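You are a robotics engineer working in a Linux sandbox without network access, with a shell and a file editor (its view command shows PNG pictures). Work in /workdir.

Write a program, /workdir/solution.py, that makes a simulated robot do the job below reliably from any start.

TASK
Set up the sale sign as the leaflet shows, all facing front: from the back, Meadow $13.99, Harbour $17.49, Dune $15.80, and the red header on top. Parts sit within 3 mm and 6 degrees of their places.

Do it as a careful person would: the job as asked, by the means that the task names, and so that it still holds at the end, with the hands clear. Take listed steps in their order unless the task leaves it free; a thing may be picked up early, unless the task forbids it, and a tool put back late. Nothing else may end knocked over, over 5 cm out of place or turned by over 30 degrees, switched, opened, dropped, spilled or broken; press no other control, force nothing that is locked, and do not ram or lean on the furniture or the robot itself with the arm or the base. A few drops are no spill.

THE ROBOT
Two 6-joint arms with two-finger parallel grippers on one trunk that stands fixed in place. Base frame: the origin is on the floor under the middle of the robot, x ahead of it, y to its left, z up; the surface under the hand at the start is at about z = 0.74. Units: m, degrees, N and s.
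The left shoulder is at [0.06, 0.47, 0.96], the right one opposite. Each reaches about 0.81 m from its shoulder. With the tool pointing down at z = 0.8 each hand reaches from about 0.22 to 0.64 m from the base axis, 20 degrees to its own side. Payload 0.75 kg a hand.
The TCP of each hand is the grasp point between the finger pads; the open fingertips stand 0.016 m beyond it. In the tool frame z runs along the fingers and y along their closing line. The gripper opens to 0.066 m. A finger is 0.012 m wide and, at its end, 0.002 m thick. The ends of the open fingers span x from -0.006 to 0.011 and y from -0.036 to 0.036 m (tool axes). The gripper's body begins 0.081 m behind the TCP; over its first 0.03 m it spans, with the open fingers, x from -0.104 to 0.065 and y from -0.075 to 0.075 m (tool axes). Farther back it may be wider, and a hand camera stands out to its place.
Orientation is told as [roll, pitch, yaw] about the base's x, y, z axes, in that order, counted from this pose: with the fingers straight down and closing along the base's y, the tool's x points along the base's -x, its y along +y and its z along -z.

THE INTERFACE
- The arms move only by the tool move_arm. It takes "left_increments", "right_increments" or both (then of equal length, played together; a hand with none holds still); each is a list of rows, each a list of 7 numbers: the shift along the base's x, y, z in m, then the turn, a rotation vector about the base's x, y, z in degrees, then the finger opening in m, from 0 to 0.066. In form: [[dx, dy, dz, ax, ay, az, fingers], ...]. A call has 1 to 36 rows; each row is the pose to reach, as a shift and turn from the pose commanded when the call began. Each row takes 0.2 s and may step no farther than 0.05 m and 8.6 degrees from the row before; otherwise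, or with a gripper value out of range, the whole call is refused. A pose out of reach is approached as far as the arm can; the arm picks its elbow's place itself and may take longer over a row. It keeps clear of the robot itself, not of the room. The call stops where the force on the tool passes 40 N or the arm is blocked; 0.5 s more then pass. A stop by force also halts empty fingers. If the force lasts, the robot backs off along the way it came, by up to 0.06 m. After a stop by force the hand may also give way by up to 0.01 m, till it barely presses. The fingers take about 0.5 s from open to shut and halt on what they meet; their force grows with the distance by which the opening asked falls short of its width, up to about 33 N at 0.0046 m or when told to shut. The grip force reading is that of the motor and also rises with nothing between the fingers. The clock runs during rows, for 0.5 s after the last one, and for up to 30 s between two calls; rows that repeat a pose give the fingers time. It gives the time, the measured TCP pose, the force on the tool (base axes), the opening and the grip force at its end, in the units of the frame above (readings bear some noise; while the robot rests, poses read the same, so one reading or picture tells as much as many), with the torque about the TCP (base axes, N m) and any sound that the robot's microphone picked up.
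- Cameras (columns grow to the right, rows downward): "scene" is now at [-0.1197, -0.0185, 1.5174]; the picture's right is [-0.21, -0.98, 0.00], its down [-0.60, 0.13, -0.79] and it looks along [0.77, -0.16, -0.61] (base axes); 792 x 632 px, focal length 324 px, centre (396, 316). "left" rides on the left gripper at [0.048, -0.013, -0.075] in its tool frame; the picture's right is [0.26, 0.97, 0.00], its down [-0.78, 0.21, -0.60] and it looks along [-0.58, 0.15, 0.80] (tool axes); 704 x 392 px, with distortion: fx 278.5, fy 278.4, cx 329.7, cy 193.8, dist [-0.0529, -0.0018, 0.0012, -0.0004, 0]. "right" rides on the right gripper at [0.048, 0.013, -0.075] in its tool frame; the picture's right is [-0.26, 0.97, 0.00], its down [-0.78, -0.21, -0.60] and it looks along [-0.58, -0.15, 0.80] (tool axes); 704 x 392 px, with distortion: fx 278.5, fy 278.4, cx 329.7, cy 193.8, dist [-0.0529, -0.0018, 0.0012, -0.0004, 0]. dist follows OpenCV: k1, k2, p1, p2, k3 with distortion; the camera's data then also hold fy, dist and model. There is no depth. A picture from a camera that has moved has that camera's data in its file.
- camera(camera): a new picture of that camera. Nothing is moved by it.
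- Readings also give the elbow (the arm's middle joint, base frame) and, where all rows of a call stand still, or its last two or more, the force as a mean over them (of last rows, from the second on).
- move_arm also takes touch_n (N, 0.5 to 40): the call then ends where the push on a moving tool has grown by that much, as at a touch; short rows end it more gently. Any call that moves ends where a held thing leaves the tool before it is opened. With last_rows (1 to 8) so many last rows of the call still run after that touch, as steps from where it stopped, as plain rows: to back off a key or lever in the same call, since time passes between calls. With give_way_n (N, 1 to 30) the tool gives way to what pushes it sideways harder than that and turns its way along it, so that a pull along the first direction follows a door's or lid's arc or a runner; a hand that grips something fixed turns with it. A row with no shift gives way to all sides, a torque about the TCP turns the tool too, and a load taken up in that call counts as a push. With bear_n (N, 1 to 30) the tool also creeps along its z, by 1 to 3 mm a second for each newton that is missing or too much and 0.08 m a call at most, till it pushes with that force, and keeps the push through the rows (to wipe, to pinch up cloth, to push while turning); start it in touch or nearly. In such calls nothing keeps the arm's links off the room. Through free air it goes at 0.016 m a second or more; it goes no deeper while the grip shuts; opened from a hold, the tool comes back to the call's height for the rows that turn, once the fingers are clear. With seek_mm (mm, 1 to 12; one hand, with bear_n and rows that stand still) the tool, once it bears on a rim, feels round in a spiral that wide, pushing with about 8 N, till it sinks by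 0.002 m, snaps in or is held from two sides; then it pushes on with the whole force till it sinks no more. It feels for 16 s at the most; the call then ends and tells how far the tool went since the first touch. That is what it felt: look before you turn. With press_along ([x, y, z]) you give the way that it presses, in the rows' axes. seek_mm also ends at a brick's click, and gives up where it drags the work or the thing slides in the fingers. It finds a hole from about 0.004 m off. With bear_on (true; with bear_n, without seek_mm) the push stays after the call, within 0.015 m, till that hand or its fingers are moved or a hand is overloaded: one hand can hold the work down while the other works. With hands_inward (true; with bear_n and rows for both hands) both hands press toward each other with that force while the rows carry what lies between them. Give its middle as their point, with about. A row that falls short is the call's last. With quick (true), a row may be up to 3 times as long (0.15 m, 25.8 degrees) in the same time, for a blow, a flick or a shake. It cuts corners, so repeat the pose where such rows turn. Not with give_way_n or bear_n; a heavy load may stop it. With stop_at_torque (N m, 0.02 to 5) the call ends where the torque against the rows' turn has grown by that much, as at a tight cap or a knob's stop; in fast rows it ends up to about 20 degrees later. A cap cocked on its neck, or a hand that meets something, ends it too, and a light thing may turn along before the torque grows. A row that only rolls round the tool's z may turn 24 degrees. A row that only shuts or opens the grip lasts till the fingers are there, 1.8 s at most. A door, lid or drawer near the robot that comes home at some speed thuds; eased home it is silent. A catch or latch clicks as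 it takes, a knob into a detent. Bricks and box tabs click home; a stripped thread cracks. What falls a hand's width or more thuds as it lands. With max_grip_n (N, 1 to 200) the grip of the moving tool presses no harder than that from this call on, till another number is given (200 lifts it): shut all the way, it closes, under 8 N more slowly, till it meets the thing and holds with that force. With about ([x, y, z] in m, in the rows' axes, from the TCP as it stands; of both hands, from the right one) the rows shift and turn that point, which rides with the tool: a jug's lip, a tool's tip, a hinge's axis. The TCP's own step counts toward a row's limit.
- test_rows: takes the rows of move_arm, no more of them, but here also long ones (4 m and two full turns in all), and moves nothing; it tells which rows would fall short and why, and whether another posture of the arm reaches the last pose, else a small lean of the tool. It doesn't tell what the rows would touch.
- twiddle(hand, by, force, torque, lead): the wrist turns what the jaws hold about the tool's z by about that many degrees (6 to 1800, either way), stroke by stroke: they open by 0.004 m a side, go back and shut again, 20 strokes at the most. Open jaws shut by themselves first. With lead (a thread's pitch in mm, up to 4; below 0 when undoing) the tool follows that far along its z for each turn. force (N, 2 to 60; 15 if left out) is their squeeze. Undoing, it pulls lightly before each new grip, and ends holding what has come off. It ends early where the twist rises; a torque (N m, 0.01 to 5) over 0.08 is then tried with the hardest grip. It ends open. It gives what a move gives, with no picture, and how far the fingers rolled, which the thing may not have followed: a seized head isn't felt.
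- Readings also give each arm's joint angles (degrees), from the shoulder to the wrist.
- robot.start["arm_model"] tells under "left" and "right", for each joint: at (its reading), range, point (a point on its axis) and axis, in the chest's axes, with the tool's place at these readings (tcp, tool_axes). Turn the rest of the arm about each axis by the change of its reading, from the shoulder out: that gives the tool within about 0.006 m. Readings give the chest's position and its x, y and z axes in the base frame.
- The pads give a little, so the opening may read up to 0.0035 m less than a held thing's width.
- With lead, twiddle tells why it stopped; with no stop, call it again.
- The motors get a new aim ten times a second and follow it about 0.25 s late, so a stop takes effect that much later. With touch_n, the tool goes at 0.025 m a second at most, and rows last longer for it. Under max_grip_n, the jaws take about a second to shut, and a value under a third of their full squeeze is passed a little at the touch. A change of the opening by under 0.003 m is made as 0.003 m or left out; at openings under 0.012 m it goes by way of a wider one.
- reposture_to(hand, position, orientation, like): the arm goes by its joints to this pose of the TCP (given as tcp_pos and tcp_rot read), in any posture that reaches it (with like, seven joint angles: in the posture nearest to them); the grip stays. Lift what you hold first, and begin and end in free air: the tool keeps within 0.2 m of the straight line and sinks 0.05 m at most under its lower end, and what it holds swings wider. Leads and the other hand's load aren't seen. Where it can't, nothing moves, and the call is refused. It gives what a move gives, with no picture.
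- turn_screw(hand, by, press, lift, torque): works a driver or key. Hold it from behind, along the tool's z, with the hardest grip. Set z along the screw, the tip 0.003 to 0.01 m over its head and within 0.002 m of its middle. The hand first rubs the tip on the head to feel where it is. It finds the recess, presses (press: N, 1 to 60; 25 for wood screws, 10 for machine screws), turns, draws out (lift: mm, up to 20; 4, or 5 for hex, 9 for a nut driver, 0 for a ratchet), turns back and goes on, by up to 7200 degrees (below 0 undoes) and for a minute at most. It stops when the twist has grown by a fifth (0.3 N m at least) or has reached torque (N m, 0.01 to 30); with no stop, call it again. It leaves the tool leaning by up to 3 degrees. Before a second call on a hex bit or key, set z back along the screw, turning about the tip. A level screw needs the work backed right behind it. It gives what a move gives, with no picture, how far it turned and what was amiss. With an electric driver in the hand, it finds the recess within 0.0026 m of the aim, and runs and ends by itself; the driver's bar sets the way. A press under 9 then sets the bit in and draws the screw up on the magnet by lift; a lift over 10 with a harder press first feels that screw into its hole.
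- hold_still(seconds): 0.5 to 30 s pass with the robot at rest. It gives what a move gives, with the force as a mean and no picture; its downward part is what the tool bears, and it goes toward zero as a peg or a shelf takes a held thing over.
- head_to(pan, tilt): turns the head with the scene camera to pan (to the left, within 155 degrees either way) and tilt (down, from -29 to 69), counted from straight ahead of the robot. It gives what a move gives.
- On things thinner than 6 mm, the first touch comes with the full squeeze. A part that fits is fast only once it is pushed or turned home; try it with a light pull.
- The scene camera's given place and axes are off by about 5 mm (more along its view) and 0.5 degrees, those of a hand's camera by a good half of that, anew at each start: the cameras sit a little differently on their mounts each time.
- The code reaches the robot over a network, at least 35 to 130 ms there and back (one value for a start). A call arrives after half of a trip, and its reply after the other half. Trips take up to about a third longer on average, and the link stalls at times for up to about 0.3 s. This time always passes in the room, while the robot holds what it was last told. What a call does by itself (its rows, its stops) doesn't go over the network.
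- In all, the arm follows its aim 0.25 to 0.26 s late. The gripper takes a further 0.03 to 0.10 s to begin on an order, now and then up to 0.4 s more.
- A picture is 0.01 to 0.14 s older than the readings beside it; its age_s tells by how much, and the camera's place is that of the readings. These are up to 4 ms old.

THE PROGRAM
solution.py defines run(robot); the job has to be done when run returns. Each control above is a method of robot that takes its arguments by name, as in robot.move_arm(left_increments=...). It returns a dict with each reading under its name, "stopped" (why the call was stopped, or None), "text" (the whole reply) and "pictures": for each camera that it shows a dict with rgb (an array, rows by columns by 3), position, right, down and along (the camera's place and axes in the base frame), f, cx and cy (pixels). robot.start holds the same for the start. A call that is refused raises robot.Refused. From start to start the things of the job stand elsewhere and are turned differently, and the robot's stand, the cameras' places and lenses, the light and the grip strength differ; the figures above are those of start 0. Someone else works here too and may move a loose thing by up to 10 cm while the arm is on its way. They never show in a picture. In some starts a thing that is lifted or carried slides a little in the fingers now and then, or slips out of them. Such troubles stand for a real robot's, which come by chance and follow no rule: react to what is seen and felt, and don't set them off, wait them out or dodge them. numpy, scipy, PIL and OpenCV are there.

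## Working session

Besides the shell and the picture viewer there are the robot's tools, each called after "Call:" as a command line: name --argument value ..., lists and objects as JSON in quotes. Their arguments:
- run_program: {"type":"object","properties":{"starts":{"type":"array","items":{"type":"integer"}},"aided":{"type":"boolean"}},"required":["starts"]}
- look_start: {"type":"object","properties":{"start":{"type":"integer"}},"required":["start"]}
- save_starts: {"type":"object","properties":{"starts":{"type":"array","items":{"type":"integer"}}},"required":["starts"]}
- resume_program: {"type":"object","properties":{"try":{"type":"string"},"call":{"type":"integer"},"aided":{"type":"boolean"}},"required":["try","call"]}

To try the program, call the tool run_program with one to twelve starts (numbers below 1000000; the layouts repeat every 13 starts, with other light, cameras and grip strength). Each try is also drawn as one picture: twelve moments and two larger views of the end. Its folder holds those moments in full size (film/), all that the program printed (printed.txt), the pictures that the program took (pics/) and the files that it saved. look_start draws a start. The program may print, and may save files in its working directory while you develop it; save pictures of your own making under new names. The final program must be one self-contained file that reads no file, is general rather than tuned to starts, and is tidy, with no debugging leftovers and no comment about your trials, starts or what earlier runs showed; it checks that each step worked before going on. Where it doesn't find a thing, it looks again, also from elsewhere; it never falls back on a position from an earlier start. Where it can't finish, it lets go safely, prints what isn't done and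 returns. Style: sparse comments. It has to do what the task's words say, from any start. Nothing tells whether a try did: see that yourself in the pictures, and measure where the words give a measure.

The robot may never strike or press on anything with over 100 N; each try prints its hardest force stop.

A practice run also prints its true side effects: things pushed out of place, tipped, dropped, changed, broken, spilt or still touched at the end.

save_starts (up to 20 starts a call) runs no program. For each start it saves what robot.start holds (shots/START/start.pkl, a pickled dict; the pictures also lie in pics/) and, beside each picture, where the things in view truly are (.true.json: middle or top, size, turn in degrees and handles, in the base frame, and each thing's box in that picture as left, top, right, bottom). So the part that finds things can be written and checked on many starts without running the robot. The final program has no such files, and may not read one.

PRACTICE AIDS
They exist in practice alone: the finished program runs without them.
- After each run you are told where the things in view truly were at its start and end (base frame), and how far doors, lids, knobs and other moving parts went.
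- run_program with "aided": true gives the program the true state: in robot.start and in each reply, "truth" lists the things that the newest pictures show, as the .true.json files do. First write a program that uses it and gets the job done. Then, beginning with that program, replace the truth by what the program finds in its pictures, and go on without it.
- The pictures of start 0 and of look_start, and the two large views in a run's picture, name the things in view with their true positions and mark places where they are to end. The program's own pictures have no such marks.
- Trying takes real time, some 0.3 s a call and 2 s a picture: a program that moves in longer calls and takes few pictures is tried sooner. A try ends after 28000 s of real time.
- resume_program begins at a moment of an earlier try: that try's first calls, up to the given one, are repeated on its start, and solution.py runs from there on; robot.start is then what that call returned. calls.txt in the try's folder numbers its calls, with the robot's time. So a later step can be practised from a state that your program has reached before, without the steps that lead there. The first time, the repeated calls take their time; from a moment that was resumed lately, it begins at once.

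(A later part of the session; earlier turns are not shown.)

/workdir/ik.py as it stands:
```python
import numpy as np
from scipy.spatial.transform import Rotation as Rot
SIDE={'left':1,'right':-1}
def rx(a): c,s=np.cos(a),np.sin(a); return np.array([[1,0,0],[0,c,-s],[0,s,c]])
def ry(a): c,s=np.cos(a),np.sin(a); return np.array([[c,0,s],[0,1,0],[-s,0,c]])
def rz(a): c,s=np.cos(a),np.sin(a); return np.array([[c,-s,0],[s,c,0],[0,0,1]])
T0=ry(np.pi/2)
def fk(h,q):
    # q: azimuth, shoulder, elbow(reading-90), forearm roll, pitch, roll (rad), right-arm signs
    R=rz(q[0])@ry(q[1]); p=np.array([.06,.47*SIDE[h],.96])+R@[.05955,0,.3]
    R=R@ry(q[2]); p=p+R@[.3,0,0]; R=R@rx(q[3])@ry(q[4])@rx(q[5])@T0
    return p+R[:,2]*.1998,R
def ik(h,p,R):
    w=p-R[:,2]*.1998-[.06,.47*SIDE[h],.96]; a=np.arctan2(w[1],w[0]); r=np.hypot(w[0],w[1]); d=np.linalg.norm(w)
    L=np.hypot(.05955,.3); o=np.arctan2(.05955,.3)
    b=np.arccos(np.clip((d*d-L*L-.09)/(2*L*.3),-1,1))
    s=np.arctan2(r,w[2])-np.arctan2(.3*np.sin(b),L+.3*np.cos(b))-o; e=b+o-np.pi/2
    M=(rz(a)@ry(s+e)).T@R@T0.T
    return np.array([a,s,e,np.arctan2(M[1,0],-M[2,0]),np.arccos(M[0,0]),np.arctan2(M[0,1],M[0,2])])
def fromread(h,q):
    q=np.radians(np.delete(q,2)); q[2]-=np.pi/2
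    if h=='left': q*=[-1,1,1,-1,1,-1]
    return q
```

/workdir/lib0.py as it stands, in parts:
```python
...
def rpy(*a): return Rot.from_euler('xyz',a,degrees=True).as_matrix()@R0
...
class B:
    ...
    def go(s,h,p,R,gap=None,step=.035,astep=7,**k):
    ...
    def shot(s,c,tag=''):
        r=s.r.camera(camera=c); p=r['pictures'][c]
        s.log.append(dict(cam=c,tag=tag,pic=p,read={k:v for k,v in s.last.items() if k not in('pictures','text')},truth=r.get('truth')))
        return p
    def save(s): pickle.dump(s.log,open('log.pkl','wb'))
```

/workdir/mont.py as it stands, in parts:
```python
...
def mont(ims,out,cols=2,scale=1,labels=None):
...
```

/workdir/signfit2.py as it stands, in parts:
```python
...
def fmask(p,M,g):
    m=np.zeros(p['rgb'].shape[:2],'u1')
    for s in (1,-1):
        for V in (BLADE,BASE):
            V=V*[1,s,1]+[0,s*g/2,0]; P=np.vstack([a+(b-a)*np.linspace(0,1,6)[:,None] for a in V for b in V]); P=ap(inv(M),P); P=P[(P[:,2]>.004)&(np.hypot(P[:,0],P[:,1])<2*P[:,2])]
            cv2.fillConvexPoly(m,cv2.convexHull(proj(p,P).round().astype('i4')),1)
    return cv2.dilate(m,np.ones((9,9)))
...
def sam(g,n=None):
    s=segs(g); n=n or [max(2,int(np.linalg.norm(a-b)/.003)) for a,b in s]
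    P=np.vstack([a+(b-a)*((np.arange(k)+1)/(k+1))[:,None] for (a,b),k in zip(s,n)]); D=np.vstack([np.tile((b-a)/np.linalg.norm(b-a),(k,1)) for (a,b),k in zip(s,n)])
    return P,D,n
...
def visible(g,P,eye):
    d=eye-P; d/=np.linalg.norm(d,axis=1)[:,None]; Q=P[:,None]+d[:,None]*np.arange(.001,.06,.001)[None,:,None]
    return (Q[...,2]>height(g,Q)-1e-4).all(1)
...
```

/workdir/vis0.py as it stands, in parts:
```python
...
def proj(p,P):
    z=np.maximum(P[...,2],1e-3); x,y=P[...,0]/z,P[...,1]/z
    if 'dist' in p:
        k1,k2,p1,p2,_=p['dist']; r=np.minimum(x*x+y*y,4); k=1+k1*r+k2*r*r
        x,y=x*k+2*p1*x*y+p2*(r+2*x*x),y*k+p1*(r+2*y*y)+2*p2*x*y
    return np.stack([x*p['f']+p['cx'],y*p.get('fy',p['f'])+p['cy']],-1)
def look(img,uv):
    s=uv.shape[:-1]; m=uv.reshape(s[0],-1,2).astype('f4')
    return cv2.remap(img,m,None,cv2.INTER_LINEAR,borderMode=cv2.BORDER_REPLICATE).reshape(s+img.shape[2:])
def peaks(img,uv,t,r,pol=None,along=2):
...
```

View /workdir/v/a.png

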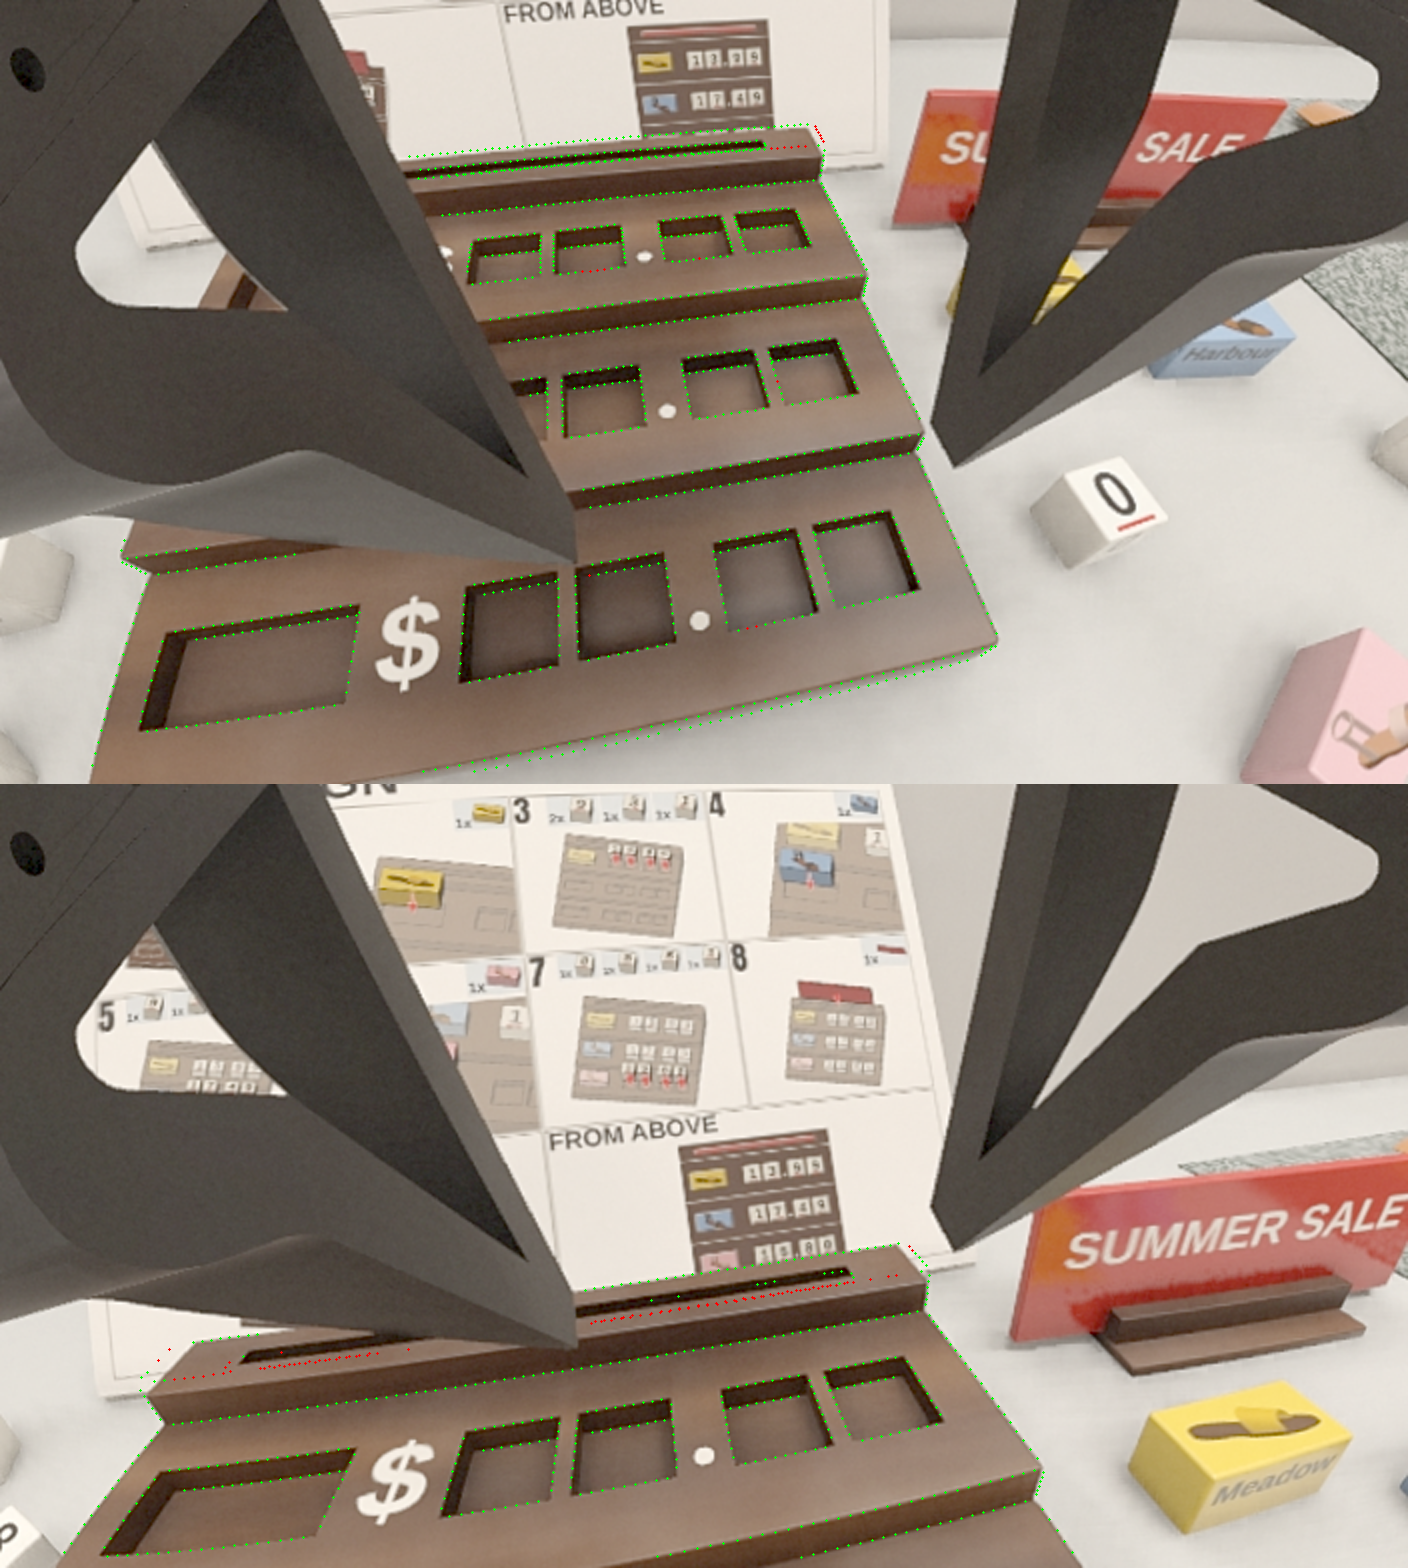

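```bash
cd /workdir; cat > signfit3.py <<'E'
from signfit2 import *
g,Ks=pickle.load(open('sign1.pkl','rb'))
V=[(p,a,K) for (p,a,_),K in zip(V,Ks)]
# ridge from hand-picked corners
pp={1:dict(R3=(821,155),r3=(810,128)),3:dict(R3=(928,1267-784),r3=(897,1246-784),L3=(149,1389-784),l3=(195,1343-784),sR=(850,1272-784),sL=(243,1357-784))}
def res(x):
    h4,Dr,xs,ls,x3=x; P=dict(R3=(x3,-g['a'],h4),r3=(x3+Dr,-g['a'],h4),L3=(x3,g['a'],h4),l3=(x3+Dr,g['a'],h4),sR=(xs,-ls,h4),sL=(xs,ls,h4))
    return np.concatenate([(proj(V[i][0],ap(V[i][2],[P[k] for k in m]))-([703,391]-(np.array(list(m.values()))-.5)/2)).ravel() for i,m in pp.items()])
o=least_squares(res,[.055,.018,.2,.1,.1935]); print(o.x*1e3,o.fun)
g.update(h4=o.x[0],Dr=o.x[1],xs=o.x[2],ls=o.x[3],h1=.016+0*g['h1'],h2=g['h2']-g['h1']+.016,h3=g['h3']-g['h1']+.016); dz=.01856-.016; g['h4']-=dz
V=[(p,a,K@T(p=(0,0,dz))) for p,a,K in V]
free='D h1 h2 h3 h4 Dr c sx sy yb lb y1 y2 y3 y4 d xs ws ls'.split(); nf=len(free); n=sam(g)[2]; g0=dict(g)
for r in (3,3,2,2,2):
    obs=[]; P,D,_=sam(g,n)
    for p,gap,K in V:
        u=proj(p,ap(K,P)); t=proj(p,ap(K,P+D*1e-4))-u; t/=np.linalg.norm(t,axis=1)[:,None]
        ok=visible(g,P,inv(K)[:3,3])&(u>5).all(1)&(u<[698,386]).all(1)&(look(fmask(p,MOUNT['right'],gap),u[:,None])[:,0]==0)
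        img=cv2.GaussianBlur(p['rgb'].astype('f4').mean(2),(0,0),.6); o,b,nn=peaks(img,u,t,r); obs.append((u+nn*o[:,None],nn,np.clip(b/3-.2,0,1)*ok,b))
    def res(x):
        gg=dict(g,**dict(zip(free,x))); P=sam(gg,n)[0]; R=[(x[:nf]-[g0[k] for k in free])*200]
        for j,((p,_,K),(q,nn,w,b)) in enumerate(zip(V,obs)): R.append((((proj(p,ap(tw(x[nf+6*j:][:6])@K,P))-q)*nn).sum(1)*w)[w>0])
        return np.concatenate(R)
    o=least_squares(res,[g[k] for k in free]+[0]*6*len(V),loss='cauchy',f_scale=r/6,max_nfev=8,x_scale=1e-3)
    g.update(zip(free,o.x)); V=[(p,a,tw(o.x[nf+6*j:][:6])@K) for j,(p,a,K) in enumerate(V)]; print(r,np.median(abs(o.fun)))
for s in (1,.032/(g['y1']-g['y2']),.066/g['D'],.125/.122): print(s,{k:round(float(v)*1e3*s,2) for k,v in g.items()})
ims=[]
for (p,_,K),(q,nn,w,b) in zip(V,obs):
    im=cv2.resize((255*(p['rgb'][...,::-1]/255)**.5).astype('u1'),None,fx=2,fy=2,interpolation=cv2.INTER_CUBIC)
    for u,ww in zip(proj(p,ap(K,sam(g,n)[0])),w):
        if ww>0: cv2.circle(im,tuple((u*2+.5).round().astype(int)),1,(0,255,0) if ww>.9 else (0,0,255),-1)
    ims.append(im[::-1,::-1])
mont([ims[3][400:]],'v/a.png',1); pickle.dump((g,[v[2] for v in V]),open('sign2.pkl','wb'))
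E
python3 signfit3.py
```

```text
[ 55.2   21.05 205.92  98.6  196.46] [-0.22  2.22  0.94  0.64  1.95 -4.36 -0.46  0.84 -0.31  0.56  1.08  0.1   0.38  0.58  0.19 -0.44]
3 0.13355834457494778
3 0.11650482349354803
2 0.11517430252864766
2 0.11563072811428288
2 0.11680913568273778
1 {'a': 122.0, 'D': 64.48, 'h1': 18.55, 'h2': 30.76, 'h3': 42.8, 'h4': 54.48, 'Dr': 25.63, 'c': 32.52, 'sx': 13.3, 'sy': 13.27, 'yb': 82.55, 'lb': 28.02, 'y1': 11.89, 'y2': -19.54, 'y3': -60.7, 'y4': -92.06, 'd': 8.6, 'xs': 207.13, 'ws': 3.37, 'ls': 99.06, 'xd': 23.49, 'yd': -40.33, 'xS': 32.3, 'yS': 41.93}
1.018348357332969 {'a': np.float64(124.24), 'D': np.float64(65.67), 'h1': np.float64(18.89), 'h2': np.float64(31.33), 'h3': np.float64(43.59), 'h4': np.float64(55.48), 'Dr': np.float64(26.1), 'c': np.float64(33.12), 'sx': np.float64(13.55), 'sy': np.float64(13.52), 'yb': np.float64(84.07), 'lb': np.float64(28.53), 'y1': np.float64(12.1), 'y2': np.float64(-19.9), 'y3': np.float64(-61.82), 'y4': np.float64(-93.75), 'd': np.float64(8.76), 'xs': np.float64(210.93), 'ws': np.float64(3.43), 'ls': np.float64(100.88), 'xd': np.float64(23.92), 'yd': np.float64(-41.07), 'xS': np.float64(32.89), 'yS': np.float64(42.7)}
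1.0235377265463255 {'a': np.float64(124.87), 'D': np.float64(66.0), 'h1': np.float64(18.99), 'h2': np.float64(31.49), 'h3': np.float64(43.81), 'h4': np.float64(55.77), 'Dr': np.float64(26.23), 'c': np.float64(33.28), 'sx': np.float64(13.62), 'sy': np.float64(13.58), 'yb': np.float64(84.49), 'lb': np.float64(28.68), 'y1': np.float64(12.17), 'y2': np.float64(-20.0), 'y3': np.float64(-62.13), 'y4': np.float64(-94.22), 'd': np.float64(8.81), 'xs': np.float64(212.01), 'ws': np.float64(3.45), 'ls': np.float64(101.4), 'xd': np.float64(24.04), 'yd': np.float64(-41.28), 'xS': np.float64(33.06), 'yS': np.float64(42.92)}
1.0245901639344261 {'a': 125.0, 'D': 66.07, 'h1': 19.01, 'h2': 31.52, 'h3': 43.86, 'h4': 55.82, 'Dr': 26.26, 'c': 33.32, 'sx': 13.63, 'sy': 13.6, 'yb': 84.58, 'lb': 28.71, 'y1': 12.18, 'y2': -20.02, 'y3': -62.2, 'y4': -94.32, 'd': 8.82, 'xs': 212.23, 'ws': 3.46, 'ls': 101.5, 'xd': 24.07, 'yd': -41.32, 'xS': 33.09, 'yS': 42.96}
```

View /workdir/v/a.png

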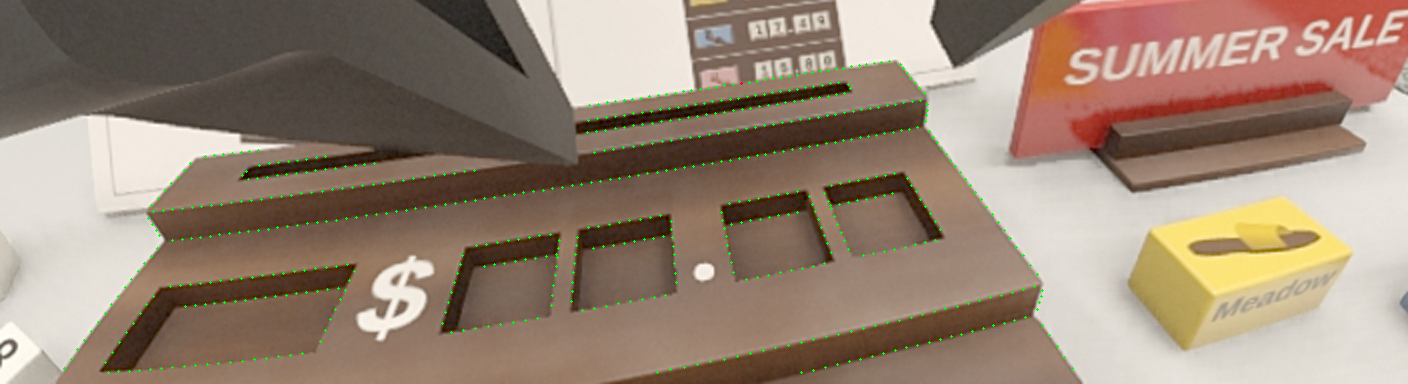

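```bash
cd /workdir; (cat lib0.py; cat ik.py; cat <<'E'
def run(robot):
    b=B(robot)
    b.go('left',[.3,.4,1.0],rpy(0,0,0))
    b.go('right',[.45,-.15,.95],rpy(0,0,0),gap=.04)
    P=np.array([.58,-.14,.87]); R=rpy(0,-20,0)
    b.go('right',P+[0,0,.02],R); b.go('right',P,R)
    q0=ik('right',P,R); fr=[]
    for j,amp in ((4,2.),(3,2.),(5,2.),(0,.6)):
        for k,d in enumerate(list(range(1,7))+list(range(5,-7,-1))+list(range(-5,1))):
            q=q0.copy(); q[j]+=np.radians(d*amp/6); p,Q=fk('right',q)
            b.go('right',p,Q); fr.append((q,{k:v for k,v in b.last.items() if k.startswith('right') or k=='time_s'}))
            if k%2: b.shot('right',f'j{j}')
    pickle.dump(fr,open('fr.pkl','wb'))
    b.go('right',[.55,-.39,.9],rpy(0,-20,0),gap=.066)
    b.go('right',[.60,-.39,.86],rpy(0,-20,0)); b.shot('right','h')
    b.go('right',[.65,-.39,.84],rpy(0,-30,0)); b.shot('right','h')
    b.save()
E
) > solution.py
```

```text
(no output)
```

Call:
run_program --starts '[0]'

```text
start 0: the program ran to its end; ended at 115 s after 153 calls; force stops 0; side effects: none; picture: runs/006_start0/film.png
truly, at the start (base frame, m): dune style block middle [0.421, -0.331, 0.754], turned -61.0 degrees; harbour style block middle [0.571, -0.4, 0.754], turned -98.0 degrees; meadow style block middle [0.61, -0.319, 0.754], turned -92.0 degrees; number one cube middle [0.551, 0.14, 0.754], turned -109.0 degrees; number five cube middle [0.698, 0.146, 0.754], turned -67.0 degrees; number eight cube middle [0.639, 0.069, 0.754], turned -117.0 degrees; number zero cube middle [0.504, -0.292, 0.754], turned -84.0 degrees; number one cube middle [0.497, -0.465, 0.754], turned -65.0 degrees; number seven cube middle [0.545, 0.08, 0.754], turned -82.0 degrees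; number four cube middle [0.638, 0.156, 0.754], turned -106.0 degrees; number nine cube middle [0.387, 0.057, 0.754], turned -120.0 degrees; number one cube middle [0.415, 0.232, 0.754], turned -61.0 degrees; number three cube middle [0.615, 0.297, 0.754], turned -89.0 degrees; number nine cube middle [0.48, 0.074, 0.754], turned -124.0 degrees; number nine cube middle [0.545, 0.296, 0.754], turned -120.0 degrees; sale header middle [0.677, -0.386, 0.781], turned -95.0 degrees
truly, at the end (base frame, m): dune style block middle [0.421, -0.331, 0.754], turned -61.0 degrees; harbour style block middle [0.571, -0.4, 0.754], turned -98.0 degrees; meadow style block middle [0.61, -0.319, 0.754], turned -92.0 degrees; number one cube middle [0.551, 0.14, 0.754], turned -109.0 degrees; number five cube middle [0.698, 0.146, 0.754], turned -67.0 degrees; number eight cube middle [0.639, 0.069, 0.754], turned -117.0 degrees; number zero cube middle [0.504, -0.292, 0.754], turned -84.0 degrees; number one cube middle [0.497, -0.465, 0.754], turned -65.0 degrees; number seven cube middle [0.545, 0.08, 0.754], turned -82.0 degrees; number four cube middle [0.638, 0.156, 0.754], turned -106.0 degrees; number nine cube middle [0.387, 0.057, 0.754], turned -120.0 degrees; number one cube middle [0.415, 0.232, 0.754], turned -61.0 degrees; number three cube middle [0.615, 0.297, 0.754], turned -89.0 degrees; number nine cube middle [0.48, 0.074, 0.754], turned -124.0 degrees; number nine cube middle [0.545, 0.296, 0.754], turned -120.0 degrees; sale header middle [0.677, -0.386, 0.781], turned -95.0 degrees
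818687  0.87      ] err [-3.4 -1.  -8.1] [-0.4  0.7  0.5] [36.4, 48.8, 0.0, 53.2, -12.8, 62.9, 39.9] [-3.1, -0.8, -0.8] []
right [ 0.57942325 -0.13909293  0.87      ] err [-3.3 -1.3 -8.2] [-0.4  0.8  0.6] [36.2, 48.8, 0.0, 53.2, -12.7, 62.9, 39.8] [0.7, 1.0, 0.1] []
right [ 0.58 -0.14  0.87] err [-3.1 -0.2 -9.1] [-0.1  0.5  0.3] [36.2, 48.8, 0.0, 53.4, -12.8, 62.4, 40.3] [8.9, 7.2, 1.8] []
right [ 0.58057517 -0.14090807  0.87      ] err [-3.1 -0.5 -9.2] [-0.1  0.5  0.3] [36.1, 48.8, 0.0, 53.5, -12.8, 62.4, 40.3] [8.5, 5.9, 0.5] []
right [ 0.58114875 -0.14181715  0.87      ] err [-3.4 -0.3 -9.3] [-0.1  0.5  0.4] [36.0, 48.8, 0.0, 53.5, -12.8, 62.4, 40.3] [1.3, 1.7, 0.4] []
right [ 0.58172074 -0.14272722  0.87      ] err [-3.1 -0.1 -9.2] [-0.1  0.5  0.5] [35.9, 48.8, 0.0, 53.5, -12.8, 62.3, 40.2] [3.3, 2.4, 0.6] []
right [ 0.58229114 -0.1436383   0.87      ] err [-4.7 -0.7 -9.8] [-0.4  0.8  0.3] [35.9, 48.8, 0.0, 53.6, -12.8, 62.8, 40.3] [-6.7, -3.6, -0.4] []
right [ 0.58285996 -0.14455036  0.87      ] err [-4.5 -0.2 -8.9] [-0.3  0.7  0.3] [35.8, 48.8, 0.0, 53.4, -12.8, 62.8, 40.3] [-12.5, -8.4, -1.5] []
right [ 0.58342718 -0.14546342  0.87      ] err [-3.6 -0.8 -8.5] [-0.3  0.7  0.2] [35.6, 48.8, 0.0, 53.3, -12.8, 62.9, 40.3] [-5.5, -3.9, -0.4] []
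right [ 0.58285996 -0.14455036  0.87      ] err [-2.9 -1.7 -8.4] [-0.3  0.7  0.1] [35.6, 48.8, 0.0, 53.3, -12.8, 62.9, 40.3] [-7.5, -5.3, -0.6] []
right [ 0.58229114 -0.1436383   0.87      ] err [-2.4 -2.7 -8.2] [-0.3  0.7 -0. ] [35.6, 48.8, 0.0, 53.3, -12.8, 62.9, 40.3] [-10.7, -8.1, -1.0] []
right [ 0.58172074 -0.14272722  0.87      ] err [-1.7 -3.5 -8. ] [-0.3  0.7 -0.1] [35.6, 48.8, 0.0, 53.2, -12.8, 63.0, 40.3] [0.9, -0.4, 0.8] []
right [ 0.58114875 -0.14181715  0.87      ] err [-1.8 -3.3 -8.1] [-0.2  0.7 -0.2] [35.7, 48.8, 0.0, 53.2, -12.8, 62.9, 40.4] [-9.5, -7.6, -1.3] []
right [ 0.58057517 -0.14090807  0.87      ] err [-1.3 -2.9 -7.7] [-0.4  0.5 -0.1] [35.9, 48.8, 0.0, 53.1, -13.1, 62.9, 40.4] [1.9, -0.7, 0.8] []
right [ 0.58 -0.14  0.87] err [-1.2 -2.9 -7.8] [-0.4  0.4 -0.1] [36.0, 48.8, 0.0, 53.1, -13.1, 62.8, 40.4] [8.3, 4.4, 2.7] []
right [ 0.55 -0.39  0.9 ] err [ -2.4   2.6 -14. ] [0.2 1.9 0.3] [10.9, 22.1, 0.0, 95.7, -4.5, 44.5, 13.3] [11.7, 3.6, -1.5] []
right [ 0.6  -0.39  0.86] err [-6.1 -0.2 -2.3] [0.4 0.8 0.2] [9.5, 31.6, 0.0, 85.7, -3.8, 43.8, 11.6] [-11.5, -1.0, 1.7] []
right [ 0.65 -0.39  0.84] err [-6.   1.1 -2. ] [0.3 0.6 0.7] [9.2, 37.9, 0.0, 81.6, -7.5, 31.6, 14.0] [-11.7, -1.7, 2.3] []
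```

```bash
cd /workdir; cp runs/006_start0/log.pkl log_c.pkl; cat > dollar.py <<'E'
from signfit2 import *
g,Ks=pickle.load(open('sign2.pkl','rb')); s=.125/.122
ims=[]
for vi,row in ((1,0),(3,2),(0,0),(0,1)):
    p=V[vi][0]; K=Ks[vi]
    x,y=np.meshgrid(np.arange(55,10,-.1),np.arange(60,-50,-.1),indexing='ij')
    P=np.stack([x*1e-3/s+row*g['D'],y*1e-3/s,x*0+g[f'h{row+1}']],-1)
    im=cv2.remap(p['rgb'].mean(2).astype('f4'),proj(p,ap(K,P)).astype('f4'),None,cv2.INTER_CUBIC); ims.append(np.clip(im,0,255).astype('u1'))
    hi=np.percentile(im[:,:330],97); m=(im>(hi+np.median(im))/2).astype('u1')
    n,lab,st,c=cv2.connectedComponentsWithStats(m)
    for k in range(1,n): print(vi,row,'x',55-c[k,1]*.1,'y',60-c[k,0]*.1,'size',st[k,2:4]*.1)
    if vi==1:
        cs,_=cv2.findContours(m[:,:330].copy(),cv2.RETR_LIST,cv2.CHAIN_APPROX_NONE)
        for c in cs:
            c=cv2.approxPolyDP(c,2.5,True)[:,0]; print([(round(55-b*.1,1),round(60-a*.1,1)) for a,b in c.tolist()])
mont(ims[:2],'v/a.png',1)
E
python3 dollar.py
```

```text
1 0 x 33.61391140516146 y 40.336520177014414 size [16.9 26.1]
1 0 x 24.390550458715595 y -41.0756880733945 size [5.4 5.3]
[(31.8, 39.2), (30.9, 36.8), (30.0, 36.2), (29.0, 36.1), (27.2, 37.1), (26.4, 38.9), (26.9, 39.5), (31.5, 39.5)]
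[(41.1, 42.0), (40.5, 41.3), (37.1, 41.3), (36.5, 41.6), (36.8, 42.8), (38.2, 43.9), (39.9, 43.8)]
[(46.5, 40.4), (46.0, 41.3), (44.8, 41.3), (44.3, 41.7), (44.0, 44.0), (42.5, 46.9), (40.5, 48.1), (39.4, 48.3), (36.7, 48.0), (35.2, 47.1), (33.8, 45.6), (32.2, 41.4), (26.9, 41.2), (26.6, 42.1), (27.6, 43.8), (30.0, 45.0), (29.5, 48.2), (29.0, 48.8), (26.2, 47.8), (24.7, 46.4), (23.7, 44.6), (22.9, 41.3), (20.5, 41.1), (20.6, 39.6), (22.9, 39.5), (23.2, 39.2), (23.8, 35.7), (25.0, 33.6), (28.1, 32.0), (31.0, 32.2), (33.4, 33.5), (34.6, 35.2), (35.8, 38.9), (36.4, 39.4), (40.4, 39.5), (40.8, 39.2), (40.5, 38.1), (38.1, 36.3), (38.8, 32.8), (40.6, 33.1), (42.1, 34.0), (43.4, 35.5), (44.5, 39.2), (46.1, 39.5)]
3 2 x 33.8398116584285 y 40.41416822907789 size [17.1 26.3]
3 2 x 24.520175824175823 y -41.12615384615384 size [5.3 5.3]
0 0 x 33.68335482761586 y 40.40403232740091 size [16.8 25.8]
0 0 x 24.541837509491266 y -41.32630979498862 size [5.9 5.8]
0 1 x 34.03281077319798 y 40.320081044574515 size [17.  26.3]
0 1 x 24.79864141622066 y -41.144586249485386 size [5.6 5.5]
```

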